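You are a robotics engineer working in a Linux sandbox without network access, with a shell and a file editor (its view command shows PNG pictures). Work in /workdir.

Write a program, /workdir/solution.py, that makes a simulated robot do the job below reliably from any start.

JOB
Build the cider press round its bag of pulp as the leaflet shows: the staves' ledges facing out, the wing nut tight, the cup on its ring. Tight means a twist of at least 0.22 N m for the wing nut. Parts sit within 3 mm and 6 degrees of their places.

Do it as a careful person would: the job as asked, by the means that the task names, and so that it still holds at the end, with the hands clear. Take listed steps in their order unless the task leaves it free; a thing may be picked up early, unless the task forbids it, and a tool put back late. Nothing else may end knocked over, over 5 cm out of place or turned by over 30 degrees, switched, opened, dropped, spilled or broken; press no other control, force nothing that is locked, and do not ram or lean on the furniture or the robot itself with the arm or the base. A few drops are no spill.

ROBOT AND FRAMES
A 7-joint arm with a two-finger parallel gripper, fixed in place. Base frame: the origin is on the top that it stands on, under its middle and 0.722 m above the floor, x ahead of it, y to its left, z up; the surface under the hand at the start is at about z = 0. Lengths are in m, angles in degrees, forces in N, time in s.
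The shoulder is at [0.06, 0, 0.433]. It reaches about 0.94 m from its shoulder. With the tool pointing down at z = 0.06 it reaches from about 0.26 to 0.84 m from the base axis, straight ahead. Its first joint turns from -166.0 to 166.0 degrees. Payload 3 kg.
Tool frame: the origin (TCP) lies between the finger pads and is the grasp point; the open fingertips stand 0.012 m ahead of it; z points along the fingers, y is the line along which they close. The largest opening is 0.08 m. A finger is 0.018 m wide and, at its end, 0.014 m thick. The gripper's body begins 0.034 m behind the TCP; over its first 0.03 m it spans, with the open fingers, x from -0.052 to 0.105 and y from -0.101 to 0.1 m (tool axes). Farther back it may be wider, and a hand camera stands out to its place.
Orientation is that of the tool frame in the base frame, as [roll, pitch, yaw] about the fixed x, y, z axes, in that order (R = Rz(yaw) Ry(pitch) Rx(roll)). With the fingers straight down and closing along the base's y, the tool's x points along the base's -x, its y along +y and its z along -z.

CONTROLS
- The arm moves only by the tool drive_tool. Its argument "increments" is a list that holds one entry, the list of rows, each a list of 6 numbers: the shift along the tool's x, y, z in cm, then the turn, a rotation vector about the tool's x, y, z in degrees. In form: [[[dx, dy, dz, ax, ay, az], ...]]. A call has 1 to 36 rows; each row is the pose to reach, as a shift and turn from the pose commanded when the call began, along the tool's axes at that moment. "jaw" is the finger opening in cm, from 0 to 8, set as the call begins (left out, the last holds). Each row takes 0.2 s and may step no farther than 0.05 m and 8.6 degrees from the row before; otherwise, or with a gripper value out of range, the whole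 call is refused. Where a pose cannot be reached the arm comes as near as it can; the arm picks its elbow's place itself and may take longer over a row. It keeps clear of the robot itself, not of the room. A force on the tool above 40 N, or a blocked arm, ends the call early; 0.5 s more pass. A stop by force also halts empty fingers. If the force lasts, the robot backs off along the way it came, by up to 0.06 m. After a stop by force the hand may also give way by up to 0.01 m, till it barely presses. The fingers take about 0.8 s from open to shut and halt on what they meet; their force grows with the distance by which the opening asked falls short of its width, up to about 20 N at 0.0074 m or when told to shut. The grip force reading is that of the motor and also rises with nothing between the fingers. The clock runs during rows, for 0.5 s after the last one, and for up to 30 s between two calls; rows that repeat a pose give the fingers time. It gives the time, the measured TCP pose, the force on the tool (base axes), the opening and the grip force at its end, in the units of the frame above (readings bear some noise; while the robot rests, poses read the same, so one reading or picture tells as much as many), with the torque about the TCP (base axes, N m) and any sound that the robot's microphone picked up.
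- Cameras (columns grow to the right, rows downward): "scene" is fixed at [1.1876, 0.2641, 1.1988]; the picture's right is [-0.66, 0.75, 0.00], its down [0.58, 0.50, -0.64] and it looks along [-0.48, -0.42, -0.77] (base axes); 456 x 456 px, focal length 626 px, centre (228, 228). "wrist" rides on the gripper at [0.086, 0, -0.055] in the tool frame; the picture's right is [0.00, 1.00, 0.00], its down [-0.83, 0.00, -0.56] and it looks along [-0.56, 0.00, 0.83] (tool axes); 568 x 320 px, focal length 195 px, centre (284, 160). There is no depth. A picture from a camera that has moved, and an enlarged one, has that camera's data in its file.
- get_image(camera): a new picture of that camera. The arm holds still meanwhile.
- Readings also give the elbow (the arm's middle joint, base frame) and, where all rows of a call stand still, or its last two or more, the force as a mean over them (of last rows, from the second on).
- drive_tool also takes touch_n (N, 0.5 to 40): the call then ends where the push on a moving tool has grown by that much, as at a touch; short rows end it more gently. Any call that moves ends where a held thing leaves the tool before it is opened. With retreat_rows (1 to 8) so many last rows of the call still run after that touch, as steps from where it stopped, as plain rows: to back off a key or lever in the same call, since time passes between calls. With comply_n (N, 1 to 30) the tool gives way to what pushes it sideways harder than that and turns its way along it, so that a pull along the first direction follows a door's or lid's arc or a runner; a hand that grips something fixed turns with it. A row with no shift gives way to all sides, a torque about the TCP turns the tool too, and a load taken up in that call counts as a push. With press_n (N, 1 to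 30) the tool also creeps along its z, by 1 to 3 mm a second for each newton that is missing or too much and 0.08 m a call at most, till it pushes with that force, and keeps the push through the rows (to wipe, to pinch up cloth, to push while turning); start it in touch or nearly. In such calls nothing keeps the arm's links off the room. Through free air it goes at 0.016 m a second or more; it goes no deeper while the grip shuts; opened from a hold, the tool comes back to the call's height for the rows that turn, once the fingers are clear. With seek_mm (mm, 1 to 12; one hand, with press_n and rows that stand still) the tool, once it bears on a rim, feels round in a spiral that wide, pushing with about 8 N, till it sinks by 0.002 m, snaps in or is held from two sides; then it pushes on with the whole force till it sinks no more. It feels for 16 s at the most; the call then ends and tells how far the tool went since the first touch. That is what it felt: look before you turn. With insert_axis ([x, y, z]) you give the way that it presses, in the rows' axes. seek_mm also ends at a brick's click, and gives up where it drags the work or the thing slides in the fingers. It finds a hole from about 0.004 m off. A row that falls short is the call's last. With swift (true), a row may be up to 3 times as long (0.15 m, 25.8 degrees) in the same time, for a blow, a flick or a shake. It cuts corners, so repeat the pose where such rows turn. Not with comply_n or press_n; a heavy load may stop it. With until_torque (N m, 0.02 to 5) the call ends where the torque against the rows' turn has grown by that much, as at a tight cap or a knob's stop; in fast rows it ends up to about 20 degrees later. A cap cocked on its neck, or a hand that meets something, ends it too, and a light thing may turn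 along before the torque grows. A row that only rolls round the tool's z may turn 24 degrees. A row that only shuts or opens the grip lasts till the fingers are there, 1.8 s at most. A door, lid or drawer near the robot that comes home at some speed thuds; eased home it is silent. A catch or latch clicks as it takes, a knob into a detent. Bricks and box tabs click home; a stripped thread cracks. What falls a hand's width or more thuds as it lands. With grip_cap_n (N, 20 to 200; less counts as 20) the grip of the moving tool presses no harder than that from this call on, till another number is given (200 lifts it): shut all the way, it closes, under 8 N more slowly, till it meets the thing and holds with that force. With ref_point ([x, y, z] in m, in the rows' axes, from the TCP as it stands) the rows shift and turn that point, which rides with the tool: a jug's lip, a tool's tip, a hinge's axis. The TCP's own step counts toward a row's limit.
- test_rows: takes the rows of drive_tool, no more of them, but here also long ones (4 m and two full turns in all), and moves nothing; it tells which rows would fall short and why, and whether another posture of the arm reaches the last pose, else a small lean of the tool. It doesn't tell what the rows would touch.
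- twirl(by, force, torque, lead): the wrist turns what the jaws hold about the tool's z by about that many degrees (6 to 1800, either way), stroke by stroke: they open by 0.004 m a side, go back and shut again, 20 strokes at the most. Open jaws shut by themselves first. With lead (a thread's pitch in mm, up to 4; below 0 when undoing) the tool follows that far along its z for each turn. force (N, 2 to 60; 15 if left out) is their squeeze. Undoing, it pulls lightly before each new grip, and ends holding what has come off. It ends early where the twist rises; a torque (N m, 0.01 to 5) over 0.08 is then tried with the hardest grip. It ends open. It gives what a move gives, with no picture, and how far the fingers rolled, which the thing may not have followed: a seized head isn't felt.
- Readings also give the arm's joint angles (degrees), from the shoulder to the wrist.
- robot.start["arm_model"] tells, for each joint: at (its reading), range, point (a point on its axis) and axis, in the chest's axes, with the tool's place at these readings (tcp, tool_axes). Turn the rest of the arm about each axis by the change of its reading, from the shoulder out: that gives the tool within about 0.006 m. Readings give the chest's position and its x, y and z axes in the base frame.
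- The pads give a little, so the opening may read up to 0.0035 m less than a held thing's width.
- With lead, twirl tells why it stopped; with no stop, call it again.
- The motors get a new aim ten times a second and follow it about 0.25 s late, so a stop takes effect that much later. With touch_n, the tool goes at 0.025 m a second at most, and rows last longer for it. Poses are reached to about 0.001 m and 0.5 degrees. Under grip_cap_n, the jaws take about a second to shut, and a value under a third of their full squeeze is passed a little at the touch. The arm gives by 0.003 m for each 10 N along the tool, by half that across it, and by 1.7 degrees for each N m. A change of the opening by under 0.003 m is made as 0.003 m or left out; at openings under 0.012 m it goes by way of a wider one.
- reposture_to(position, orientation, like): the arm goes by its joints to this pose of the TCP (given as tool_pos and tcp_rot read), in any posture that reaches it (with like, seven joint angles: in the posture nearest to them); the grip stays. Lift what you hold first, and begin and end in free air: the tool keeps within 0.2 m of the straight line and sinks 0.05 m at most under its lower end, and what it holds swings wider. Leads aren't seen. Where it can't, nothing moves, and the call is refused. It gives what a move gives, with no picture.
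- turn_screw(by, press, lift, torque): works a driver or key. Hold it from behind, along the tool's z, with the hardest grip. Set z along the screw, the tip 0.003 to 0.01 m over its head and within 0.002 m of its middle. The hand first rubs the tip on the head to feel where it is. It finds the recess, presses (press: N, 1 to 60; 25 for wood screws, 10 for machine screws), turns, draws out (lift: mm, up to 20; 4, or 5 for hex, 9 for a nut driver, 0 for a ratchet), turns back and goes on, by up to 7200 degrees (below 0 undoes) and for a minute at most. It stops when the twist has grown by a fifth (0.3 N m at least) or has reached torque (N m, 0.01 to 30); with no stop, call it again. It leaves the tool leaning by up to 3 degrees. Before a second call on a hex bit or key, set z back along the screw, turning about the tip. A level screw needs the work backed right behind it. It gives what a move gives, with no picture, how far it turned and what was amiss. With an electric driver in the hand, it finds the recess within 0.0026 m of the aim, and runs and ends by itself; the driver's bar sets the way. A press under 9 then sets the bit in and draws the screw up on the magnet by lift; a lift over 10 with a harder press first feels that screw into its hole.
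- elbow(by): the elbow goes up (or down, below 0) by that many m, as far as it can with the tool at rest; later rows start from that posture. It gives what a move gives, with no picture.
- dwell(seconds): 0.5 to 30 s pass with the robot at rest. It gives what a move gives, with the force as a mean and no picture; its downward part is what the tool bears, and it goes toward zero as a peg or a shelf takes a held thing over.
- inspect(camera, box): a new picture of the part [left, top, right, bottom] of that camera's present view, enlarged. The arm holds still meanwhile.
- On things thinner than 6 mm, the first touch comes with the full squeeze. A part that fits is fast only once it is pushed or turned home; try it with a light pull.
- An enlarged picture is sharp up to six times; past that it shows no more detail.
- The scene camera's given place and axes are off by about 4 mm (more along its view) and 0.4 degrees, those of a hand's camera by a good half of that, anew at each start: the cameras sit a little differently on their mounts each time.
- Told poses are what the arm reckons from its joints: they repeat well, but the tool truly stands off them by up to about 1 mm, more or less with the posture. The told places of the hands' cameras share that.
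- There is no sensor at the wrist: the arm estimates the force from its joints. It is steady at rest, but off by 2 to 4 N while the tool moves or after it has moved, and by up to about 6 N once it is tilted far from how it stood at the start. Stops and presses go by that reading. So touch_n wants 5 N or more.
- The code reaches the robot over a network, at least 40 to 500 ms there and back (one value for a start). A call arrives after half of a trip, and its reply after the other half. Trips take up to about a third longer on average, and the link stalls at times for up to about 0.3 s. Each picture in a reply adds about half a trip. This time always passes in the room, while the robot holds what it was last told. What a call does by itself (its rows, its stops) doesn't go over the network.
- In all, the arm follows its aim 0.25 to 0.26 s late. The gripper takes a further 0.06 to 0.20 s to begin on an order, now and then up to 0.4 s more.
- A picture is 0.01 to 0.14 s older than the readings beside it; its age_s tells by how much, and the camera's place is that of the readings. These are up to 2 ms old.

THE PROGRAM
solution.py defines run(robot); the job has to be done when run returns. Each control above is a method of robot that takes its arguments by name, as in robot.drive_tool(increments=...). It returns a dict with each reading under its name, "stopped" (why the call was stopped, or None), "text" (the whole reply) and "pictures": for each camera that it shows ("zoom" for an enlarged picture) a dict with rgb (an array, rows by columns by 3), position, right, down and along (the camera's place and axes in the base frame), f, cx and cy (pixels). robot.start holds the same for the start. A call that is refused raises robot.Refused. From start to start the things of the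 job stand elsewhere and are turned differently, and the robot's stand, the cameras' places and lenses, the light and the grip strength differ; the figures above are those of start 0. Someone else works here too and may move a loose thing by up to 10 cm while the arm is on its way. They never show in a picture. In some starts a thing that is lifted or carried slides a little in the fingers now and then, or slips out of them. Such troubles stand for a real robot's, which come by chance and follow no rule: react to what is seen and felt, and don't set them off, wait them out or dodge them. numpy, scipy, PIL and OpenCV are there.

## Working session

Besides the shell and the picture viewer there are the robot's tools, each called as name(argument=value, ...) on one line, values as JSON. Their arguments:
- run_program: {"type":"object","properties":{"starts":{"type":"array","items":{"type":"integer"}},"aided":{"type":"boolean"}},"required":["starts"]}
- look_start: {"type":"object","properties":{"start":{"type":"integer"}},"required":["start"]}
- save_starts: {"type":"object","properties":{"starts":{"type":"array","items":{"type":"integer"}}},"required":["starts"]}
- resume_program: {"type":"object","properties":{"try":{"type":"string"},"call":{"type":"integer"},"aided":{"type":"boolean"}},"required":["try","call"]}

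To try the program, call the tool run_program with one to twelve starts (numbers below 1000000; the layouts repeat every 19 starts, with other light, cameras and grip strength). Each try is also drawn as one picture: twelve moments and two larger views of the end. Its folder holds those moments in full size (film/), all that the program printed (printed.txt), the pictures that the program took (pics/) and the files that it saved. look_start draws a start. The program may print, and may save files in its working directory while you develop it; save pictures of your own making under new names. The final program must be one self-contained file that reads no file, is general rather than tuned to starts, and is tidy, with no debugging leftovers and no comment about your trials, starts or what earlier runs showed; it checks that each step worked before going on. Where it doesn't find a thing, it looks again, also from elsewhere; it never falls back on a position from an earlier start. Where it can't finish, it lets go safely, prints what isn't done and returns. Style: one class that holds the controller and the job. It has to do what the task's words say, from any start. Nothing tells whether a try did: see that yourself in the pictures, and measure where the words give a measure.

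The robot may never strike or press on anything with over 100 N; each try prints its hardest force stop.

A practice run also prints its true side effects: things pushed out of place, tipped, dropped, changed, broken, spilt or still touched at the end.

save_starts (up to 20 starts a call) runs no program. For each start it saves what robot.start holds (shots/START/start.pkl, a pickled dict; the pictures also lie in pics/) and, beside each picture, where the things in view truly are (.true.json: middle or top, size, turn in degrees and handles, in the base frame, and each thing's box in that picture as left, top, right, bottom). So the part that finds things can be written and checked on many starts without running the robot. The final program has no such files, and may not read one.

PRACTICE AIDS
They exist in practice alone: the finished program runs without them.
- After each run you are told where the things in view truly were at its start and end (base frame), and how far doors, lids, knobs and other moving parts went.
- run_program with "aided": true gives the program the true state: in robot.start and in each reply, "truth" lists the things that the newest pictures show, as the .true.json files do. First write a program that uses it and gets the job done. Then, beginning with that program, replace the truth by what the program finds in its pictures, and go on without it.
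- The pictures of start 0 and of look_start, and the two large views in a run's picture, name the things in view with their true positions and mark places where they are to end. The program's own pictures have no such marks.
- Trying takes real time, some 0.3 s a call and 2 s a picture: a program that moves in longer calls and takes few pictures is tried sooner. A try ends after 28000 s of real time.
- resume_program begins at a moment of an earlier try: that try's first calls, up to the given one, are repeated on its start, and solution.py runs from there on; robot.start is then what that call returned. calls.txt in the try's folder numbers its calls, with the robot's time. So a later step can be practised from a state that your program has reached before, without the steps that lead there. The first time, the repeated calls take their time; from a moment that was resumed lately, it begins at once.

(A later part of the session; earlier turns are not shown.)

run_program(starts=[99,100,101,102,103,104,105,106,107,108,109,110])

```text
start 99: the program ran to its end; ended at 1410 s after 981 calls; force stops 0; side effects: none; picture: runs/041_start99/film.png
truly, at the start (base frame, m): press stand middle [0.472, 0.158, 0.12], turned 104.0 degrees; stave middle [0.732, 0.325, 0.062], turned -96.0 degrees; stave middle [0.73, 0.502, 0.062], turned -27.0 degrees; stave middle [0.642, 0.244, 0.062], turned -120.0 degrees; stave middle [0.664, 0.07, 0.062], turned 81.0 degrees; stave middle [0.572, 0.484, 0.007], turned 19.0 degrees; stave middle [0.769, 0.376, 0.062], turned 121.0 degrees; stave middle [0.691, 0.491, 0.062], turned -21.0 degrees; stave middle [0.677, 0.336, 0.062], turned -130.0 degrees; hoop middle [0.815, 0.196, 0.017], turned 172.0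 degrees; half plate middle [0.324, 0.028, 0.023], turned -134.0 degrees; half plate middle [0.267, -0.03, 0.023], turned -134.0 degrees; packing block middle [0.376, -0.236, 0.019], turned 42.0 degrees; packing block middle [0.47, -0.108, 0.019], turned -128.0 degrees; iron disc middle [0.171, -0.192, 0.015], turned 50.0 degrees; enamel cup middle [0.264, -0.123, 0.027], turned -134.0 degrees
truly, at the end (base frame, m): press stand middle [0.473, 0.157, 0.12], turned 103.0 degrees; stave middle [0.494, 0.072, 0.128], turned 13.0 degrees; stave middle [0.465, 0.189, 0.128], turned -167.0 degrees; stave middle [0.428, 0.162, 0.128], turned -122.0 degrees; stave middle [0.448, 0.079, 0.128], turned -32.0 degrees; stave middle [0.511, 0.182, 0.128], turned 148.0 degrees; stave middle [0.531, 0.099, 0.128], turned 59.0 degrees; stave middle [0.421, 0.117, 0.128], turned -77.0 degrees; stave middle [0.538, 0.145, 0.128], turned 103.0 degrees; hoop middle [0.48, 0.129, 0.166], turned 103.0 degrees; half plate middle [0.475, 0.159, 0.169], turned 104.0 degrees; half plate middle [0.487, 0.102, 0.169], turned -76.0 degrees; packing block middle [0.498, 0.135, 0.193], turned 103.0 degrees; packing block middle [0.463, 0.126, 0.193], turned -76.0 degrees; iron disc middle [0.48, 0.131, 0.209], turned -90.0 degrees; enamel cup middle [0.452, 0.244, 0.045], turned -62.0 degrees
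Setback: the stave slid in the fingers.
Setback: the stave slipped out of the fingers.
Setback: the hoop slid in the fingers.
Setback: the half plate slid in the fingers.
Setback: the half plate slid in the fingers.
The press is built and its wing nut is tight.

start 100: the program ran to its end; ended at 1342 s after 931 calls; force stops 0; side effects: none; picture: runs/041_start100/film.png
truly, at the start (base frame, m): press stand middle [0.393, -0.304, 0.12], turned 180.0 degrees; stave middle [0.862, -0.275, 0.062], turned -173.0 degrees; stave middle [0.84, -0.225, 0.062], turned -105.0 degrees; stave middle [0.498, -0.068, 0.007], turned -13.0 degrees; stave middle [0.55, -0.268, 0.062], turned 109.0 degrees; stave middle [0.74, -0.163, 0.062], turned -74.0 degrees; stave middle [0.841, -0.313, 0.062], turned 47.0 degrees; stave middle [0.569, -0.094, 0.011], turned -44.0 degrees; stave middle [0.397, -0.166, 0.062], turned -17.0 degrees; hoop middle [0.643, -0.407, 0.017], turned 166.0 degrees; half plate middle [0.268, -0.134, 0.023], turned -180.0 degrees; half plate middle [0.144, -0.248, 0.023], turned 102.0 degrees; packing block middle [0.065, -0.343, 0.019], turned -89.0 degrees; packing block middle [0.126, -0.425, 0.019], turned 177.0 degrees; iron disc middle [-0.065, -0.236, 0.015], turned -169.0 degrees; enamel cup middle [0.011, -0.242, 0.027], turned 7.0 degrees
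truly, at the end (base frame, m): press stand middle [0.393, -0.304, 0.12], turned 179.0 degrees; stave middle [0.463, -0.347, 0.128], turned 44.0 degrees; stave middle [0.36, -0.304, 0.128], turned -90.0 degrees; stave middle [0.377, -0.346, 0.128], turned -46.0 degrees; stave middle [0.481, -0.305, 0.128], turned 90.0 degrees; stave middle [0.42, -0.365, 0.128], turned -1.0 degrees; stave middle [0.464, -0.262, 0.128], turned 135.0 degrees; stave middle [0.421, -0.244, 0.128], turned 179.0 degrees; stave middle [0.378, -0.261, 0.128], turned -136.0 degrees; hoop middle [0.42, -0.305, 0.166], turned 180.0 degrees; half plate middle [0.392, -0.305, 0.169], turned 180.0 degrees; half plate middle [0.45, -0.305, 0.169], turned -1.0 degrees; packing block middle [0.42, -0.323, 0.193], turned -1.0 degrees; packing block middle [0.421, -0.287, 0.193], turned 0.0 degrees; iron disc middle [0.422, -0.304, 0.209], turned -130.0 degrees; enamel cup middle [0.304, -0.303, 0.045], turned 33.0 degrees
The press is built and its wing nut is tight.

start 101: the program ran to its end; ended at 1801 s after 1107 calls; force stops 0; side effects: none; picture: runs/041_start101/film.png
truly, at the start (base frame, m): press stand middle [0.3, 0.395, 0.12], turned -91.0 degrees; stave middle [0.302, 0.827, 0.062], turned -75.0 degrees; stave middle [0.147, 0.577, 0.062], turned -9.0 degrees; stave middle [0.143, 0.413, 0.062], turned -104.0 degrees; stave middle [0.181, 0.556, 0.062], turned 90.0 degrees; stave middle [0.075, 0.525, 0.016], turned -55.0 degrees; stave middle [0.303, 0.713, 0.062], turned -108.0 degrees; stave middle [0.4, 0.555, 0.062], turned -39.0 degrees; stave middle [0.175, 0.499, 0.062], turned 7.0 degrees; hoop middle [0.45, 0.708, 0.017], turned -117.0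 degrees; half plate middle [0.14, 0.255, 0.023], turned -107.0 degrees; half plate middle [0.207, 0.122, 0.023], turned -91.0 degrees; packing block middle [0.392, 0.153, 0.019], turned -91.0 degrees; packing block middle [0.328, 0.134, 0.019], turned 129.0 degrees; iron disc middle [0.186, 0.033, 0.015], turned -91.0 degrees; enamel cup middle [0.145, 0.33, 0.027], turned -177.0 degrees
truly, at the end (base frame, m): press stand middle [0.3, 0.395, 0.12], turned -91.0 degrees; stave middle [0.344, 0.465, 0.128], turned 134.0 degrees; stave middle [0.24, 0.424, 0.128], turned -91.0 degrees; stave middle [0.342, 0.38, 0.128], turned 44.0 degrees; stave middle [0.301, 0.483, 0.128], turned 179.0 degrees; stave middle [0.258, 0.466, 0.128], turned -136.0 degrees; stave middle [0.299, 0.362, 0.128], turned -1.0 degrees; stave middle [0.361, 0.422, 0.128], turned 89.0 degrees; stave middle [0.257, 0.38, 0.128], turned -46.0 degrees; hoop middle [0.3, 0.423, 0.166], turned 89.0 degrees; half plate middle [0.301, 0.452, 0.169], turned 90.0 degrees; half plate middle [0.3, 0.393, 0.169], turned -90.0 degrees; packing block middle [0.282, 0.423, 0.193], turned 89.0 degrees; packing block middle [0.319, 0.423, 0.193], turned 89.0 degrees; iron disc middle [0.301, 0.422, 0.209], turned 5.0 degrees; enamel cup middle [0.301, 0.307, 0.045], turned -85.0 degrees
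Setback: the stave slipped out of the fingers.
Setback: no free way for the arm.
Setback: the stave slipped out of the fingers.
Setback: the stave slipped out of the fingers.
Setback: the hoop slid in the fingers.
Setback: the fingers did not come down on a disc as they should.
Setback: the wing nut slipped out of the fingers.
Setback: a cup does not sit as it should.
The press is built and its wing nut is tight.

start 102: the program ran to its end; ended at 1470 s after 974 calls; force stops 0; side effects: none; picture: runs/041_start102/film.png
truly, at the start (base frame, m): press stand middle [0.349, 0.124, 0.119], turned -153.0 degrees; stave middle [0.744, 0.32, 0.062], turned -99.0 degrees; stave middle [0.509, 0.303, 0.062], turned 143.0 degrees; stave middle [0.49, 0.04, 0.062], turned 36.0 degrees; stave middle [0.537, 0.458, 0.007], turned -149.0 degrees; stave middle [0.698, 0.364, 0.062], turned -131.0 degrees; stave middle [0.529, 0.014, 0.062], turned -32.0 degrees; stave middle [0.673, 0.257, 0.062], turned -56.0 degrees; stave middle [0.523, 0.075, 0.062], turned 97.0 degrees; hoop middle [0.76, 0.129, 0.017], turned 5.0 degrees; half plate middle [0.24, -0.058, 0.023], turned -135.0 degrees; half plate middle [0.182, -0.115, 0.023], turned -135.0 degrees; packing block middle [0.417, -0.101, 0.019], turned 3.0 degrees; packing block middle [0.331, -0.222, 0.019], turned -30.0 degrees; iron disc middle [0.105, -0.164, 0.015], turned -135.0 degrees; enamel cup middle [0.156, -0.25, 0.027], turned -34.0 degrees
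truly, at the end (base frame, m): press stand middle [0.35, 0.125, 0.119], turned -153.0 degrees; stave middle [0.32, 0.11, 0.126], turned -63.0 degrees; stave middle [0.428, 0.166, 0.126], turned 117.0 degrees; stave middle [0.432, 0.12, 0.127], turned 72.0 degrees; stave middle [0.392, 0.196, 0.125], turned 162.0 degrees; stave middle [0.402, 0.085, 0.127], turned 27.0 degrees; stave middle [0.346, 0.191, 0.125], turned -153.0 degrees; stave middle [0.317, 0.157, 0.125], turned -108.0 degrees; stave middle [0.356, 0.081, 0.127], turned -18.0 degrees; hoop middle [0.372, 0.139, 0.164], turned -153.0 degrees; half plate middle [0.348, 0.126, 0.167], turned -152.0 degrees; half plate middle [0.399, 0.154, 0.167], turned 28.0 degrees; packing block middle [0.383, 0.124, 0.192], turned 27.0 degrees; packing block middle [0.365, 0.155, 0.191], turned 28.0 degrees; iron disc middle [0.373, 0.14, 0.207], turned -9.0 degrees; enamel cup middle [0.271, 0.083, 0.044], turned -65.0 degrees
Setback: a part was not where it had been.
Setback: a part was not where it had been.
Setback: the disc slid in the fingers.
The press is built and its wing nut is tight.

start 103: the program ran to its end; ended at 1944 s after 1084 calls; force stops 0; side effects: none; picture: runs/041_start103/film.png
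truly, at the start (base frame, m): press stand middle [0.299, 0.347, 0.12], turned -90.0 degrees; stave middle [0.136, 0.78, 0.062], turned -128.0 degrees; stave middle [0.141, 0.672, 0.062], turned -163.0 degrees; stave middle [0.204, 0.812, 0.062], turned 122.0 degrees; stave middle [0.33, 0.568, 0.062], turned -164.0 degrees; stave middle [0.418, 0.543, 0.062], turned 41.0 degrees; stave middle [0.073, 0.464, 0.016], turned -26.0 degrees; stave middle [0.455, 0.426, 0.062], turned -40.0 degrees; stave middle [0.459, 0.619, 0.062], turned -8.0 degrees; hoop middle [0.351, 0.743, 0.017], turned 79.0 degrees; half plate middle [0.12, 0.294, 0.021], turned 89.0 degrees; half plate middle [0.209, 0.074, 0.023], turned -90.0 degrees; packing block middle [0.152, 0.377, 0.019], turned -110.0 degrees; packing block middle [0.389, 0.098, 0.019], turned -105.0 degrees; iron disc middle [0.266, -0.004, 0.015], turned 12.0 degrees; enamel cup middle [0.251, -0.104, 0.027], turned -12.0 degrees
truly, at the end (base frame, m): press stand middle [0.299, 0.348, 0.12], turned -90.0 degrees; stave middle [0.299, 0.315, 0.128], turned 0.0 degrees; stave middle [0.299, 0.435, 0.128], turned -180.0 degrees; stave middle [0.342, 0.332, 0.128], turned 45.0 degrees; stave middle [0.239, 0.375, 0.128], turned -90.0 degrees; stave middle [0.257, 0.332, 0.128], turned -45.0 degrees; stave middle [0.257, 0.418, 0.128], turned -135.0 degrees; stave middle [0.342, 0.418, 0.128], turned 135.0 degrees; stave middle [0.36, 0.375, 0.128], turned 90.0 degrees; hoop middle [0.299, 0.374, 0.166], turned -90.0 degrees; half plate middle [0.299, 0.405, 0.169], turned 91.0 degrees; half plate middle [0.301, 0.345, 0.169], turned -90.0 degrees; packing block middle [0.282, 0.375, 0.193], turned 93.0 degrees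; packing block middle [0.319, 0.375, 0.193], turned 93.0 degrees; iron disc middle [0.3, 0.375, 0.209], turned 67.0 degrees; enamel cup middle [0.3, 0.258, 0.045], turned -5.0 degrees
Setback: the stave slipped out of the fingers.
Setback: the stave slipped out of the fingers.
Setback: the stave slipped out of the fingers.
Setback: the stave slipped out of the fingers.
Setback: the half plate slipped out of the fingers.
The press is built and its wing nut is tight.

start 104: the program ran to its end; ended at 504 s after 380 calls; force stops 0; side effects: none; picture: runs/041_start104/film.png
truly, at the start (base frame, m): press stand middle [0.375, -0.047, 0.12], turned -134.0 degrees; stave middle [0.356, 0.263, 0.016], turned -50.0 degrees; stave middle [0.415, 0.136, 0.062], turned 51.0 degrees; stave middle [0.742, 0.371, 0.007], turned -66.0 degrees; stave middle [0.532, 0.008, 0.062], turned -51.0 degrees; stave middle [0.597, 0.376, 0.062], turned -38.0 degrees; stave middle [0.464, 0.266, 0.062], turned -121.0 degrees; stave middle [0.483, 0.4, 0.007], turned 3.0 degrees; stave middle [0.373, 0.17, 0.062], turned 100.0 degrees; hoop middle [0.697, 0.121, 0.017], turned 22.0 degrees; half plate middle [0.31, 0.129, 0.023], turned 14.0 degrees; half plate middle [0.121, -0.183, 0.023], turned -134.0 degrees; packing block middle [0.381, -0.227, 0.019], turned -136.0 degrees; packing block middle [0.206, -0.009, 0.019], turned 105.0 degrees; iron disc middle [0.037, -0.364, 0.015], turned 141.0 degrees; enamel cup middle [0.092, -0.314, 0.027], turned -56.0 degrees
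truly, at the end (base frame, m): press stand middle [0.375, -0.047, 0.12], turned -134.0 degrees; stave middle [0.393, 0.034, 0.128], turned -179.0 degrees; stave middle [0.395, -0.087, 0.128], turned 1.0 degrees; stave middle [0.404, 0.342, 0.007], turned 152.0 degrees; stave middle [0.35, 0.015, 0.128], turned -134.0 degrees; stave middle [0.352, -0.07, 0.128], turned -44.0 degrees; stave middle [0.435, 0.017, 0.128], turned 136.0 degrees; stave middle [0.438, -0.068, 0.128], turned 47.0 degrees; stave middle [0.454, -0.025, 0.128], turned 91.0 degrees; hoop middle [0.697, 0.121, 0.017], turned 22.0 degrees; half plate middle [0.31, 0.129, 0.023], turned 14.0 degrees; green work board middle [0.445, -0.11, 0.013], turned -134.0 degrees
Setback: the stave slipped out of the fingers.
Stopped: there is nowhere to put the stave down.
Setback: there is nowhere to put the stave down.
Setback: there is nowhere to put the stave down.
Not done: stave not in its place, hoop not in its place, half plate not in its place, half plate not in its place, block not in its place, block not in its place, disc not in its place, wing nut not in its place, cup not in its place, wing nut not tight.

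start 105: the program ran to its end; ended at 550 s after 371 calls; force stops 0; side effects: none; picture: runs/041_start105/film.png
truly, at the start (base frame, m): press stand middle [0.301, 0.333, 0.12], turned -89.0 degrees; stave middle [0.071, 0.777, 0.007], turned 74.0 degrees; stave middle [0.252, 0.684, 0.062], turned 19.0 degrees; stave middle [0.448, 0.606, 0.062], turned -80.0 degrees; stave middle [0.213, 0.507, 0.062], turned -5.0 degrees; stave middle [0.205, 0.79, 0.062], turned 61.0 degrees; stave middle [0.169, 0.435, 0.062], turned -49.0 degrees; stave middle [0.081, 0.346, 0.007], turned 119.0 degrees; stave middle [0.159, 0.236, 0.062], turned 163.0 degrees; hoop middle [0.357, 0.626, 0.017], turned -89.0 degrees; half plate middle [0.213, 0.14, 0.023], turned -89.0 degrees; half plate middle [0.214, 0.058, 0.023], turned -89.0 degrees; packing block middle [0.424, 0.267, 0.019], turned -102.0 degrees; packing block middle [0.145, 0.327, 0.019], turned 25.0 degrees; iron disc middle [0.195, -0.031, 0.015], turned -89.0 degrees; enamel cup middle [0.372, 0.068, 0.027], turned 93.0 degrees
truly, at the end (base frame, m): press stand middle [0.301, 0.333, 0.12], turned -89.0 degrees; stave middle [0.041, 0.863, 0.007], turned 105.0 degrees; stave middle [0.299, 0.421, 0.128], turned -179.0 degrees; stave middle [0.361, 0.361, 0.128], turned 91.0 degrees; stave middle [0.24, 0.36, 0.128], turned -89.0 degrees; stave middle [0.301, 0.3, 0.128], turned 1.0 degrees; stave middle [0.343, 0.404, 0.128], turned 135.0 degrees; stave middle [0.257, 0.403, 0.128], turned -134.0 degrees; stave middle [0.343, 0.318, 0.128], turned 45.0 degrees; hoop middle [0.357, 0.626, 0.017], turned -89.0 degrees; half plate middle [0.213, 0.14, 0.023], turned -89.0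 degrees; half plate middle [0.214, 0.058, 0.023], turned -89.0 degrees; packing block middle [0.145, 0.327, 0.019], turned 25.0 degrees; iron disc middle [0.195, -0.031, 0.015], turned -89.0 degrees; enamel cup middle [0.372, 0.068, 0.027], turned 93.0 degrees; wing nut middle [0.359, -0.09, 0.022], turned 105.0 degrees
Setback: a part was not where it had been.
Stopped: there is no way to bring a stave to its place.
Not done: stave not in its place, hoop not in its place, half plate not in its place, half plate not in its place, block not in its place, block not in its place, disc not in its place, wing nut not in its place, cup not in its place, wing nut not tight.

start 106: the program ran to its end; ended at 1346 s after 961 calls; force stops 0; side effects: none; picture: runs/041_start106/film.png
truly, at the start (base frame, m): press stand middle [0.504, 0.085, 0.12], turned -136.0 degrees; stave middle [0.572, 0.367, 0.062], turned -58.0 degrees; stave middle [0.617, 0.327, 0.062], turned -130.0 degrees; stave middle [0.684, 0.235, 0.062], turned -38.0 degrees; stave middle [0.713, 0.304, 0.062], turned 49.0 degrees; stave middle [0.851, 0.309, 0.062], turned -169.0 degrees; stave middle [0.458, 0.242, 0.062], turned 29.0 degrees; stave middle [0.554, 0.453, 0.007], turned -152.0 degrees; stave middle [0.757, 0.451, 0.062], turned -22.0 degrees; hoop middle [0.775, 0.159, 0.017], turned 53.0 degrees; half plate middle [0.304, 0.017, 0.023], turned -136.0 degrees; half plate middle [0.244, -0.04, 0.023], turned -136.0 degrees; packing block middle [0.645, 0.039, 0.019], turned 56.0 degrees; packing block middle [0.279, -0.29, 0.019], turned -152.0 degrees; iron disc middle [0.139, -0.175, 0.015], turned 57.0 degrees; enamel cup middle [0.298, 0.133, 0.024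], turned 101.0 degrees
truly, at the end (base frame, m): press stand middle [0.504, 0.085, 0.12], turned -137.0 degrees; stave middle [0.523, 0.044, 0.128], turned -1.0 degrees; stave middle [0.482, 0.147, 0.128], turned -137.0 degrees; stave middle [0.568, 0.145, 0.128], turned 133.0 degrees; stave middle [0.566, 0.06, 0.128], turned 43.0 degrees; stave middle [0.585, 0.102, 0.128], turned 89.0 degrees; stave middle [0.464, 0.105, 0.128], turned -92.0 degrees; stave middle [0.526, 0.164, 0.128], turned 179.0 degrees; stave middle [0.48, 0.062, 0.128], turned -46.0 degrees; hoop middle [0.523, 0.104, 0.166], turned -137.0 degrees; half plate middle [0.503, 0.083, 0.169], turned -137.0 degrees; half plate middle [0.545, 0.124, 0.169], turned 43.0 degrees; packing block middle [0.512, 0.118, 0.193], turned 43.0 degrees; packing block middle [0.535, 0.092, 0.193], turned 43.0 degrees; iron disc middle [0.524, 0.104, 0.209], turned 135.0 degrees; enamel cup middle [0.439, 0.023, 0.045], turned 2.0 degrees
Setback: the stave slipped out of the fingers.
Setback: the stave slid in the fingers.
Setback: the stave slid in the fingers.
The press is built and its wing nut is tight.

start 107: the program ran to its end; ended at 1834 s after 1098 calls; force stops 0; side effects: none; picture: runs/041_start107/film.png
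truly, at the start (base frame, m): press stand middle [0.307, 0.265, 0.12], turned -90.0 degrees; stave middle [0.171, 0.611, 0.062], turned 22.0 degrees; stave middle [0.144, 0.462, 0.062], turned 139.0 degrees; stave middle [0.343, 0.433, 0.062], turned 146.0 degrees; stave middle [0.129, 0.26, 0.053], turned -105.0 degrees; stave middle [0.344, 0.496, 0.062], turned -145.0 degrees; stave middle [0.394, 0.438, 0.062], turned -70.0 degrees; stave middle [0.182, 0.377, 0.062], turned -100.0 degrees; stave middle [0.157, 0.298, 0.062], turned -179.0 degrees; hoop middle [0.38, 0.637, 0.017], turned 102.0 degrees; half plate middle [0.218, 0.073, 0.023], turned -90.0 degrees; half plate middle [0.27, -0.19, 0.023], turned -27.0 degrees; packing block middle [0.331, 0.083, 0.019], turned -108.0 degrees; packing block middle [0.169, 0.181, 0.019], turned -128.0 degrees; iron disc middle [0.402, 0.023, 0.015], turned 106.0 degrees; enamel cup middle [0.248, -0.079, 0.027], turned -99.0 degrees
truly, at the end (base frame, m): press stand middle [0.308, 0.265, 0.12], turned -90.0 degrees; stave middle [0.307, 0.232, 0.128], turned 0.0 degrees; stave middle [0.35, 0.25, 0.128], turned 45.0 degrees; stave middle [0.247, 0.292, 0.128], turned -90.0 degrees; stave middle [0.265, 0.25, 0.128], turned -45.0 degrees; stave middle [0.368, 0.293, 0.128], turned 89.0 degrees; stave middle [0.307, 0.353, 0.128], turned -180.0 degrees; stave middle [0.35, 0.335, 0.128], turned 135.0 degrees; stave middle [0.265, 0.335, 0.128], turned -135.0 degrees; hoop middle [0.307, 0.292, 0.166], turned -90.0 degrees; half plate middle [0.308, 0.322, 0.169], turned 90.0 degrees; half plate middle [0.309, 0.263, 0.169], turned -90.0 degrees; packing block middle [0.326, 0.294, 0.193], turned 91.0 degrees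; packing block middle [0.29, 0.293, 0.193], turned 91.0 degrees; iron disc middle [0.308, 0.291, 0.209], turned 51.0 degrees; enamel cup middle [0.307, 0.175, 0.045], turned -154.0 degrees
Setback: no free way for the arm.
Setback: no free way for the arm.
Setback: no free way for the arm.
The press is built and its wing nut is tight.

start 108: the program ran to its end; ended at 1769 s after 1124 calls; force stops 0; side effects: none; picture: runs/041_start108/film.png
truly, at the start (base frame, m): press stand middle [0.324, 0.294, 0.12], turned -1.0 degrees; stave middle [0.184, 0.434, 0.062], turned 101.0 degrees; stave middle [0.151, 0.703, 0.062], turned 179.0 degrees; stave middle [0.22, 0.632, 0.062], turned 64.0 degrees; stave middle [0.357, 0.533, 0.062], turned -84.0 degrees; stave middle [0.141, 0.651, 0.062], turned -10.0 degrees; stave middle [0.377, 0.593, 0.062], turned -111.0 degrees; stave middle [0.438, 0.428, 0.062], turned 111.0 degrees; stave middle [0.152, 0.799, 0.062], turned 37.0 degrees; hoop middle [0.363, 0.745, 0.017], turned 75.0 degrees; half plate middle [0.216, 0.143, 0.023], turned -90.0 degrees; half plate middle [0.302, -0.116, 0.023], turned 0.0 degrees; packing block middle [0.398, -0.073, 0.019], turned 149.0 degrees; packing block middle [0.161, 0.279, 0.019], turned -87.0 degrees; iron disc middle [0.197, -0.027, 0.015], turned -90.0 degrees; enamel cup middle [0.286, 0.005, 0.027], turned 47.0 degrees
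truly, at the end (base frame, m): press stand middle [0.324, 0.294, 0.12], turned -1.0 degrees; stave middle [0.253, 0.253, 0.128], turned -47.0 degrees; stave middle [0.299, 0.355, 0.128], turned 178.0 degrees; stave middle [0.295, 0.235, 0.128], turned -1.0 degrees; stave middle [0.34, 0.337, 0.128], turned 134.0 degrees; stave middle [0.339, 0.251, 0.128], turned 43.0 degrees; stave middle [0.237, 0.296, 0.128], turned -91.0 degrees; stave middle [0.255, 0.338, 0.128], turned -136.0 degrees; stave middle [0.357, 0.294, 0.128], turned 89.0 degrees; hoop middle [0.298, 0.295, 0.166], turned -1.0 degrees; half plate middle [0.268, 0.296, 0.169], turned 178.0 degrees; half plate middle [0.325, 0.294, 0.169], turned -2.0 degrees; packing block middle [0.297, 0.313, 0.193], turned -1.0 degrees; packing block middle [0.296, 0.277, 0.193], turned 179.0 degrees; iron disc middle [0.296, 0.295, 0.209], turned -73.0 degrees; enamel cup middle [0.414, 0.292, 0.045], turned -75.0 degrees
Setback: a part was not where it had been.
Setback: the hoop slipped out of the fingers.
Setback: the hoop slipped out of the fingers.
Setback: a hoop does not sit as it should.
Setback: the cup slid in the fingers.
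Setback: the cup slid in the fingers.
Setback: the cup slid in the fingers.
Setback: the cup slid in the fingers.
The press is built and its wing nut is tight.

start 109: the program ran to its end; ended at 1470 s after 930 calls; force stops 0; side effects: none; picture: runs/041_start109/film.png
truly, at the start (base frame, m): press stand middle [0.517, 0.089, 0.12], turned -134.0 degrees; stave middle [0.619, 0.295, 0.062], turned 150.0 degrees; stave middle [0.502, 0.256, 0.062], turned -168.0 degrees; stave middle [0.435, 0.331, 0.016], turned -85.0 degrees; stave middle [0.731, 0.102, 0.062], turned -117.0 degrees; stave middle [0.618, 0.222, 0.062], turned 116.0 degrees; stave middle [0.791, 0.428, 0.062], turned 69.0 degrees; stave middle [0.662, 0.025, 0.062], turned -51.0 degrees; stave middle [0.378, 0.271, 0.007], turned 36.0 degrees; hoop middle [0.828, 0.286, 0.017], turned 54.0 degrees; half plate middle [0.322, 0.117, 0.023], turned -111.0 degrees; half plate middle [0.333, -0.022, 0.023], turned -58.0 degrees; packing block middle [0.373, -0.061, 0.019], turned -134.0 degrees; packing block middle [0.411, -0.098, 0.019], turned -134.0 degrees; iron disc middle [0.342, -0.173, 0.015], turned -15.0 degrees; enamel cup middle [0.479, -0.109, 0.027], turned -111.0 degrees
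truly, at the end (base frame, m): press stand middle [0.517, 0.088, 0.12], turned -134.0 degrees; stave middle [0.58, 0.066, 0.128], turned 45.0 degrees; stave middle [0.493, 0.15, 0.128], turned -134.0 degrees; stave middle [0.536, 0.168, 0.128], turned -179.0 degrees; stave middle [0.494, 0.065, 0.128], turned -44.0 degrees; stave middle [0.579, 0.151, 0.128], turned 136.0 degrees; stave middle [0.537, 0.047, 0.128], turned 1.0 degrees; stave middle [0.597, 0.109, 0.128], turned 91.0 degrees; stave middle [0.476, 0.107, 0.128], turned -89.0 degrees; hoop middle [0.537, 0.107, 0.166], turned -134.0 degrees; half plate middle [0.516, 0.087, 0.169], turned -134.0 degrees; half plate middle [0.557, 0.128, 0.169], turned 46.0 degrees; packing block middle [0.524, 0.121, 0.193], turned 45.0 degrees; packing block middle [0.55, 0.094, 0.193], turned 46.0 degrees; iron disc middle [0.537, 0.107, 0.209], turned -154.0 degrees; enamel cup middle [0.455, 0.025, 0.045], turned -3.0 degrees
Setback: the stave slipped out of the fingers.
Setback: a part was not where it had been.
The press is built and its wing nut is tight.

start 110: the program ran to its end; ended at 986 s after 693 calls; force stops 0; side effects: none; picture: runs/041_start110/film.png
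truly, at the start (base frame, m): press stand middle [0.307, 0.345, 0.12], turned -90.0 degrees; stave middle [0.077, 0.735, 0.007], turned -104.0 degrees; stave middle [0.25, 0.807, 0.062], turned 68.0 degrees; stave middle [0.149, 0.773, 0.062], turned 136.0 degrees; stave middle [0.302, 0.543, 0.062], turned -130.0 degrees; stave middle [0.385, 0.731, 0.062], turned -172.0 degrees; stave middle [0.43, 0.474, 0.062], turned 12.0 degrees; stave middle [0.194, 0.772, 0.062], turned 58.0 degrees; stave middle [0.445, 0.399, 0.062], turned 140.0 degrees; hoop middle [0.443, 0.593, 0.017], turned 11.0 degrees; half plate middle [0.217, 0.154, 0.023], turned -90.0 degrees; half plate middle [0.272, -0.085, 0.023], turned -80.0 degrees; packing block middle [0.356, 0.154, 0.019], turned -19.0 degrees; packing block middle [0.436, 0.196, 0.019], turned -84.0 degrees; iron disc middle [0.168, 0.247, 0.015], turned -70.0 degrees; enamel cup middle [0.28, 0.003, 0.027], turned -90.0 degrees
truly, at the end (base frame, m): press stand middle [0.307, 0.346, 0.12], turned -90.0 degrees; stave middle [0.264, 0.416, 0.128], turned -135.0 degrees; stave middle [0.367, 0.373, 0.128], turned 90.0 degrees; stave middle [0.247, 0.373, 0.128], turned -90.0 degrees; stave middle [0.35, 0.416, 0.128], turned 135.0 degrees; stave middle [0.307, 0.433, 0.128], turned 180.0 degrees; stave middle [0.307, 0.313, 0.128], turned 0.0 degrees; stave middle [0.265, 0.33, 0.128], turned -45.0 degrees; hoop middle [0.308, 0.373, 0.166], turned -90.0 degrees; half plate middle [0.307, 0.344, 0.169], turned -90.0 degrees; half plate middle [0.308, 0.401, 0.169], turned 91.0 degrees; packing block middle [0.325, 0.373, 0.193], turned 90.0 degrees; packing block middle [0.289, 0.374, 0.193], turned -89.0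 degrees; iron disc middle [0.168, 0.247, 0.015], turned -70.0 degrees; enamel cup middle [0.28, 0.003, 0.027], turned -90.0 degrees; wing nut middle [0.387, -0.095, 0.022], turned 103.0 degrees
Setback: the fingers did not come down on a block as they should.
Stopped: there is nowhere to put the disc down.
Setback: there is nowhere to put the disc down.
Setback: there is nowhere to put the disc down.
Not done: disc not in its place, wing nut not in its place, cup not in its place, wing nut not tight.
```

```bash
cd /workdir; for s in 104 110 105; do echo "=== $s"; grep -v "\[view\|swing off\|likeness\|^stave \[" runs/041_start$s/log.txt | tail -22 | cut -c1-220; done
```

```text
=== 104
  confirm stave [693.7 350.6   6.5][-156.4  -90.     0. ] moved [0.0002, 0.025] support 0.92 113.53
  feel None short [-0.5  -0.05  0.1 ] force [-0.9  0.7  2.6]
  gripped 0.031 0.0318 43.9 [-0.9  0.6  2.7]
  held stave change [ -1.4    0.45   0.34   1.06 -11.1   -0.64] support [0.69, 0.77] 45.76 0.031
  drop stage caution 1.0 room 0.0063 [ 47.  47.  -1. 120.  -1.  22.  -6.]
  STOP 459.5 the held thing left the tool; the commanded pose is now the measured one 0.0 [-1.   0.2 -0.2]
Setback: the stave slipped out of the fingers.
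    round half plate [0.28 0.12 0.01] [0.0006, 0.21] 0.72 71.13
  search stave 4 [['[427.8 388.7   6.5][ 61.8 -90.    0. ]', 0.77]]
  confirm stave [428.1 387.5   6.5][ 61.7 -90.    0. ] moved [0.0013, 0.0937] support 0.85 143.61
== 475 stave stage [428.1 387.5   6.5][ 61.7 -90.    0. ] grip [10.  0. 72.][-180.  -60. -180.] [  80.   50.  -28.  129.  144.   33. -138.] [25. 64. 18. 83. 18. 84. 30.] 1.0 cpu 55
  confirm stave [427.3 387.    6.5][ 61.9 -90.    0. ] moved [0.0009, 0.19] support 0.78 45.98
  confirm stave [427.4 387.4   6.5][ 61.8 -90.    0. ] moved [0.0004, 0.0813] support 0.74 91.13
  feel None short [-0.43  0.89  0.1 ] force [-0.3 -1.2  0.6]
  gripped 0.031 0.0318 44.3 [-0.2 -1.2  0.6]
  held stave change [-2.41  0.18 -0.07 -4.41 55.86  5.46] support [0.48, 0.66, 0.36, 0.36, 0.33, 0.29, 0.21, 0.13, 0.46, 0.42, 0.35, 0.29] 37.84 0.031
Stopped: there is nowhere to put the stave down.
Setback: there is nowhere to put the stave down.
Setback: there is nowhere to put the stave down.
  feel stopped in row 12: TOUCH short [ 0.07  0.61 94.9 ] force [-0.9 -0.7 -1.5]
Not done: stave not in its place, hoop not in its place, half plate not in its place, half plate not in its place, block not in its place, block not in its place, disc not in its place, wing nut not in its place, cup not
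## state 8 time 503.7 cpu 56
=== 110
  stand moved [-0.11 -0.   -0.01 -0.03 -0.1   0.78] support 0.73 130.11
  in seat [ -0.2 -20.1 175.5][  0.4   0.2 179.8] [0.74, 0.66, 0.55, 0.59, 0.68, 0.55, 0.47, 0.38] 49.34
  stand moved [ 0.01 -0.06  0.01  0.03  0.09  0.14] support 0.77 129.2
  stand moved [-0.29  0.11 -0.2  -0.   -0.06  0.07] support 0.7 128.93
  feel None short [-0.04 -0.35 -0.4 ] force [0.5 0.8 2. ]
  squeezed 0.0566 [1.2 0.6 1.4] 0.0
  stand moved [ 0.28 -0.03  0.06  0.02  0.08 -1.32] support 0.75 131.11
  in seat [ -0.1  17.4 174. ][ 0.1 -0.1  0.4] [0.53, 0.73, 0.29, 0.39, 0.39, 0.52, 0.42, 0.44] 46.36
  stand moved [ 0.01  0.05  0.12 -0.05 -0.07  0.6 ] support 0.74 132.51
  in seat [  0.2 -19.4 174.6][   0.6    0.7 -179.8] [0.74, 0.79, 0.52, 0.57, 0.58, 0.53, 0.61, 0.41] 46.4
== 955 disc stage [169.7 247.7   9. ][ 0.   0.  91.6] grip [ 0.  0. 15.][180.  10.   0.] [  78.   39.  -16.  158.  -40.   -9. -168.] [ 88.  48.   3. 130.   2.  -8. -12.] 1.0 cpu 112
  confirm disc [168.5 249.2   9. ][ 0.   0.  93.1] moved [0.002, 1.47] support 0.78 42.66
  confirm disc [168.5 249.    9. ][ 0.   0.  90.6] moved [0.0003, 2.48] support 0.82 83.8
  feel None short [-0.1   0.23 -0.3 ] force [ 1.4  0.3 -1. ]
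  gripped 0.0556 0.056 24.3 [ 1.1 -1.2  2.4]
  held disc change [ 0.37  0.06 -0.93 -1.44 -0.79 -0.79] support [0.66, 0.75] 37.86 0.0556
Stopped: there is nowhere to put the disc down.
Setback: there is nowhere to put the disc down.
Setback: there is nowhere to put the disc down.
  feel stopped in row 16: TOUCH short [ 0.    0.09 23.3 ] force [ 0.6  0.1 -1.2]
Not done: disc not in its place, wing nut not in its place, cup not in its place, wing nut not tight.
## state 14 time 985.6 cpu 113
=== 105
  confirm stave [ 48.1 446.5   6.5][-61. -90.   0.] moved [0.0004, 0.0843] support 0.81 58.15
  confirm stave [ 48.1 446.3   6.5][-61.1 -90.    0. ] moved [0.0002, 0.0691] support 0.82 111.67
  feel None short [0.03 0.36 0.1 ] force [-1.2  0.9  0.5]
  gripped 0.0315 0.0318 26.8 [-0.8  1.   0.4]
  held stave change [-0.02  0.71  0.11 -4.58  1.39 -5.65] support [0.79, 0.83] 47.5 0.0315
  drop seat caution 1.0 room 0.0019 [  42.   39.   39.  123.  -62.   82. -192.]
  held stave change [  0.21  -0.55   0.47  -3.46 -42.69 -10.41] support [0.76, 0.85] 47.48 0.0315
  stand moved [ 0.86  1.73  0.17  0.07  0.05 -0.35] support 0.83 34.12
  held stave change [-0.03  0.11  0.07  3.23  1.6   2.71] support [0.87, 0.87] 49.42 0.0315
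  stand moved [ 0.14 -0.34  0.29 -0.21 -0.87  2.66] support 0.77 203.63
  line up [0.56 1.42 0.43] [ 0.28 -0.1  -0.09]
  held stave change [-0.    0.02  0.01 -0.24  0.94  1.55] support [0.87, 0.87] 49.42 0.0315
  stand moved [ 0.06  0.1  -0.08 -0.22  0.04 -0.73] support 0.77 203.14
  line up [-0.19  0.1  -0.29] [ 0.3  -0.05 -0.13]
  feel stopped in row 26: TOUCH short [ 0.78 -0.17  4.65] force [-0.1  1.4  1. ]
  seated? [ 0.61 -0.47  0.65] 0 0
  stand moved [-0.02 -0.03 -0.16  0.61  0.5  -3.03] support 0.79 234.51
  in seat [-42.7 -43.4  65.8][  -0.     0.4 -135.8] [0.84, 0.64, 0.84] 47.86
## state 7 time 550.0 cpu 76
Stopped: there is no way to bring a stave to its place.
Not done: stave not in its place, hoop not in its place, half plate not in its place, half plate not in its place, block not in its place, block not in its place, disc not in its place, wing nut not in its place, cup not
## state 8 time 550.0 cpu 209
```

```bash
cd /workdir; export OMP_NUM_THREADS=1 OPENBLAS_NUM_THREADS=1; cat dev/p2_arm.py | sed -n 1,69p; tail -8 runs/041_start110/calls.txt | cut -c1-200; grep "\[view" runs/041_start110/log.txt | tail -1;  grep "\[view" runs/041_start104/log.txt | tail -1
```

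```text
# ---------------------------------------------------------------- the arm's kinematics

SHOULDER = np.array([0.06, 0.0, 0.433])
UPPER_ARM, FOREARM, ELBOW_OFFSET = 0.316, 0.384, 0.0825
LINKS = [pose(SHOULDER), turn(X, -90), turn(X, 90) @ shift(z=UPPER_ARM),
         turn(X, 90) @ shift(ELBOW_OFFSET), turn(X, -90) @ shift(-ELBOW_OFFSET, 0, FOREARM),
         turn(X, 90), turn(X, 90) @ shift(0.088)]
FLANGE = shift(z=0.207)
READING_SIGN = np.array([1, 1, 1, -1, 1, -1, 1])
READING_ZERO = np.array([0, 0, 0, 0, 0, 180, 180])

# Balls that cover the arm: link, centre in the link's frame (mm), radius (mm).
ARM_BALLS = [(0, 0, 70, 0, 60), (0, 0, -70, 0, 60), (2, 0, 0, -190, 60), (2, 0, 0, -110, 60), (2, 82, 60, 0, 62),
             (3, 0, 0, 60, 62), (3, -82, 80, 0, 62), (4, 0, 0, -220, 60), (4, 0, 50, -160, 55),
             (4, 0, 80, -100, 42), (4, 0, 82, -45, 45), (4, 0, 78, 0, 54), (5, 0, 0, -5, 54), (5, 45, 10, 0, 50),
             *[(6, 0, 0, z, 48) for z in (-42, -10, 22, 54, 86)]]
BALL_LINK = np.array([ball[0] for ball in ARM_BALLS])
BALL_PLACE = np.array([[*ball[1:4], 1000] for ball in ARM_BALLS]) * MM
BALL_SIZE = np.array([ball[4] for ball in ARM_BALLS]) * MM


def spin(radians):
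    t = np.zeros(np.shape(radians) + (4, 4))
    t[..., 0, 0] = t[..., 1, 1] = np.cos(radians)
    t[..., 1, 0] = np.sin(radians)
    t[..., 0, 1] = -t[..., 1, 0]
    t[..., 2, 2] = t[..., 3, 3] = 1
    return t


def link_poses(joints):
    """Poses of the seven links and of the tool for joint readings (..., 7)."""
    q = np.radians(np.asarray(joints) * READING_SIGN + READING_ZERO)
    t, frames = np.eye(4), []
    for k, link in enumerate(LINKS):
        t = t @ link @ spin(q[..., k])
        frames.append(t)
    return np.stack([*frames, t @ FLANGE], -3)


def arm_balls(frames):
    return np.einsum("...kij,kj->...ki", frames[..., BALL_LINK, :3, :], BALL_PLACE)


def solve_arm(tool, rolls):
    """Joint readings (roll, 4 branches, 7) that put the tool there; NaN where none do."""
    q7 = np.radians(rolls + READING_ZERO[6])
    wrist = tool @ inverse(FLANGE) @ spin(-q7) @ inverse(LINKS[6])
    u = np.einsum("nji,nj->ni", wrist[:, :3, :3], SHOULDER - wrist[:, :3, 3])
    upper, fore = complex(-ELBOW_OFFSET, -UPPER_ARM), complex(-ELBOW_OFFSET, FOREARM)
    with np.errstate(invalid="ignore"):
        bend = np.arccos((abs(upper) ** 2 + abs(fore) ** 2 - np.sum(u * u, 1)) / (2 * abs(upper) * abs(fore)))
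        q4 = np.angle(upper) - np.angle(fore) + bend
        v = upper * np.exp(-1j * q4) - fore
        lean = np.arcsin(u[:, 2] / v.real)
    answers = []
    for q5 in (lean, np.pi - lean):
        q6 = np.arctan2(v.imag, v.real * np.cos(q5)) - np.arctan2(u[:, 1], u[:, 0])
        below = LINKS[3] @ spin(q4) @ LINKS[4] @ spin(q5) @ LINKS[5] @ spin(q6)
        r = wrist[:, :3, :3] @ below[:, :3, :3].transpose(0, 2, 1)
        for side in (1, -1):
            answers.append(np.c_[np.arctan2(side * r[:, 1, 2], side * r[:, 0, 2]),
                                 side * np.arccos(np.clip(r[:, 2, 2], -1, 1)),
                                 np.arctan2(side * r[:, 2, 1], -side * r[:, 2, 0]), q4, q5, q6, q7])
    joints = (np.degrees(np.stack(answers, 1)) - READING_ZERO) * READING_SIGN
    joints[..., :6] = (joints[..., :6] + 180) % 360 - 180
    return joints
680 975.2 s inspect
681 976.2 s drive_tool
682 977.1 s drive_tool
683 978.0 s drive_tool
684 981.8 s drive_tool
685 982.8 s drive_tool
686 984.4 s drive_tool
687 985.6 s drive_tool
   [view 206]
   [view 100]
```

```bash
cd /workdir; export OMP_NUM_THREADS=1 OPENBLAS_NUM_THREADS=1; cat > dev/t_drop.py <<'E'
import sys; sys.path.insert(0,'/workdir/dev')
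from t_state import *
from t_views import getview
def heldjob(run,n,state,width,like):
    job=getjob(run,state); R=glob.glob('/workdir/runs/%s*'%run)[0]; v,T,O,tag=getview(R,n)
    job.things=[make_thing(t.name,t.pose) for t in O+T]; job.mat=job.things[1]; job.stand=next(t for t in job.things if t.name=='stand')
    job.held=job.things[-1]; job.hold=inverse(v.tool)@job.held.pose; job.grip=Record(width=width); job.tool=job.aim=v.tool
    J=job.postures(v.tool)[:,0]; job.joints=J[np.abs(J-like).max(1).argmin()]
    return job
if __name__=='__main__':
  for a in (('041_start110',206,13,.056,[78,39,-16,158,-40,-9,-168]),('041_start104',100,7,.0318,[80,50,-28,129,144,33,-138])):
    job=heldjob(*a); print(job.joints,show(job.hold),np.abs(job.hold[:3,:3]@job.hold[:3,:3].T-np.eye(3)).max())
    cl=job.clutter(); print('freedom',job.freedom(job.joints[None],cl),job.air(job.tool[None],cl),job.arm_room(job.joints[None],cl))
    seat=next(s for s in LEAFLET if s.name==job.held.name); t0=time.time()
    r=job.route
    def route(*k):
        x=r(*k); print('route',k[1],x and len(x)); return x
    job.route=route
    try: d=job.plan_drop(None,seat); print(d.joints[-1])
    except Impasse as e: print(e)
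    print(time.time()-t0)
E
python3 dev/t_drop.py 2>&1 | tail -30
```

```text
[  61.72   19.96   -3.96  164.58  -44.69    5.56 -168.  ] [ 2.6  0.  13.6][180.    9.8   0.1] 1.3322676295501878e-15
freedom [0.] [0.] [0.06]
there is nowhere to put the disc down
0.07373046875
[  99.6    32.75  -46.98  140.9   125.36   27.38 -120.  ] [-60.6   0.4  38.5][-178.9   63.7 -179.3] 1.9984014443252818e-15
freedom [0.12] [0.12] [0.13]
there is nowhere to put the stave down
0.06390523910522461
```

```bash
cd /workdir; export OMP_NUM_THREADS=1 OPENBLAS_NUM_THREADS=1; python3 - <<'E'
import sys; sys.path.insert(0,'/workdir/dev')
from t_drop import *
for a in (('041_start110',206,13,.056,[78,39,-16,158,-40,-9,-168]),('041_start104',100,7,.0318,[80,50,-28,129,144,33,-138])):
    job=heldjob(*a); part=job.held; cl=job.clutter(); seat=next(s for s in LEAFLET if s.name==part.name)
    grip=Record(pose=inverse(job.hold),width=job.grip.width,clear=True); print(show(grip.pose))
    spot=job.free_spot(part,cl); print(spot)
    for att in (UPRIGHT,squared(part.pose)):
        p=job.stages(part,seat,spot,att)[0]; tool=p.pose@grip.pose
        print(show(p.pose),tool[2,2],job.hand_room(tool,grip.width+.007,cl,70),len(job.postures(tool)))
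E
```

```text
[-0.3  0.  13.9][-180.     9.8    0.1]
[0.03 0.53 0.  ]
[ 31.  527.5   0. ][0. 0. 0.] -0.9855410918309574 -0.0015626430769382282 25
[ 31.  527.5   0. ][-0.   0.  90.7] -0.985541091830958 -0.0015626430769381588 16
[ 7.7  0.2 71.4][-179.   -63.7  179.4]
[0.38 0.39 0.  ]
[384.2 390.2   0. ][0. 0. 0.] -0.44303335934004273 0.02 13
[408.8 436.6   6.5][ 62. -90.   0.] -0.8964634219591863 -0.011553171810916134 40
```

```bash
cd /workdir; export OMP_NUM_THREADS=1 OPENBLAS_NUM_THREADS=1; grep -n "search stave\|not where" -B1 -A3 runs/041_start105/log.txt | grep -v "\[view" | cut -c1-200 | head -30; grep "^==" runs/041_start105/log.txt | cut -c1-120; python3 dev/t_state.py 041_start105 7 7
```

```text
283:Setback: a part was not where it had been.
284-   swing off 5.58 [  21.   26.   54.  135.  -14.   -2. -145.] [  22.   25.   54.  135.   -9.   -3. -150.] None
285-stave [0.7] [[0.16, False], [0.17, False], [0.23, False], [0.27, False], [0.28, False], [0.1, False], [0.23, False], [0.16, False], [0.3, True], [0.17, False], [0.17, False], [0.23, False]]
286:  search stave 4 [['[ 92.3 876.4   6.1][174.2  87.    8.6]', 0.7], ['[ 27.  834.1  17.6][ 90.5  -9.9 104.7]', 0.35], ['[-61.9 878.4  16.5][-89.    6.3 -85.5]', 0.35]]
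== 80 stave seat [204.7 790.8   9. ][  0.    0.  -28.4] grip [ 8.5  0.  72. ][180.  20.   0.] [ 69.  81.  15.  41.   6. 
== 129 stave seat [448.5 606.5   9. ][   0.     0.  -169.9] grip [ 7.  0. 70.][180.  20.   0.] [ 61.  56.  -3.  89. -33.
== 171 stave seat [251.5 684.8   9. ][  0.    0.  -70.8] grip [ 1.5  0.  90. ][180.  20.   0.] [ 65.  53.  10.  96.  16.
== 213 stave seat [212.2 507.5   9. ][  0.    0.  -95.3] grip [ 7.  0. 90.][180.   0.   0.] [ 74.  34.  -0. 129.   1.  1
== 260 stave seat [158.7 235.4   9. ][ 0.   0.  72.3] grip [ 8.5  0.  78. ][180.   0.   0.] [  63.   29.   -6.  147. -14
== 309 stave stage [168.6 434.5   9. ][   0.     0.  -138.4] grip [ -0. -10.  70.][180. -40.  90.] [ 98.  41. -12. 121. 
== 348 stave seat [-15.2 510.2   0. ][   0.     0.  -179.7] grip [ 7.  0. 90.][180.   0.   0.] [102.  35.  -2. 130.   4.
== 376 stave seat [ 42.8 552.1   0. ][   0.     0.  -179.9] grip [11.5  0.  72. ][180.  10.   0.] [103.  41.  -9. 121. -
== 416 stave stage [120.1 761.4   6.5][-15.7 -90.    0. ] grip [ 9.5  0.  70. ][ -0.  80. 180.] [ 91.  88.  -5.  36.  18
== 468 stave stage [126.1 371.8   6.5][ 29. -90.   0.] grip [ 9.5  0.  70. ][180.  90.   0.] [  88.   46.   -6.  128. -1
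== 509 stave seat [ 48.3 446.1   6.5][-61.1 -90.    0. ] grip [11.5  0.  78. ][180.  50.   0.] [103.  59.  -3.  92. -10.
stave [ 91.8 874.8   6.5][ 14.6 -90.    0. ] ik,hand,served: {(False, False, False): 346, (False, True, False): 106}
   hand 20.0 tilt 0 w 32 [ 9.5  0.  70. ] 0 False
   hand 20.0 tilt 0 w 32 [ 9.5  0.  70. ] 0 False
   hand 20.0 tilt 0 w 32 [ 9.5  0.  50. ] 0 False
   hand 20.0 tilt 0 w 32 [ 9.5  0.  50. ] 0 False
stave [ 91.8 874.8   6.5][ 14.6 -90.    0. ] ik,hand,served: {(False, False, False): 342, (False, True, False): 110}
   hand 20.0 tilt 0 w 32 [ 9.5  0.  70. ] 0 False
   hand 20.0 tilt 0 w 32 [ 9.5  0.  70. ] 0 False
   hand 20.0 tilt 0 w 32 [ 9.5  0.  50. ] 0 False
   hand 20.0 tilt 0 w 32 [ 9.5  0.  50. ] 0 False
```

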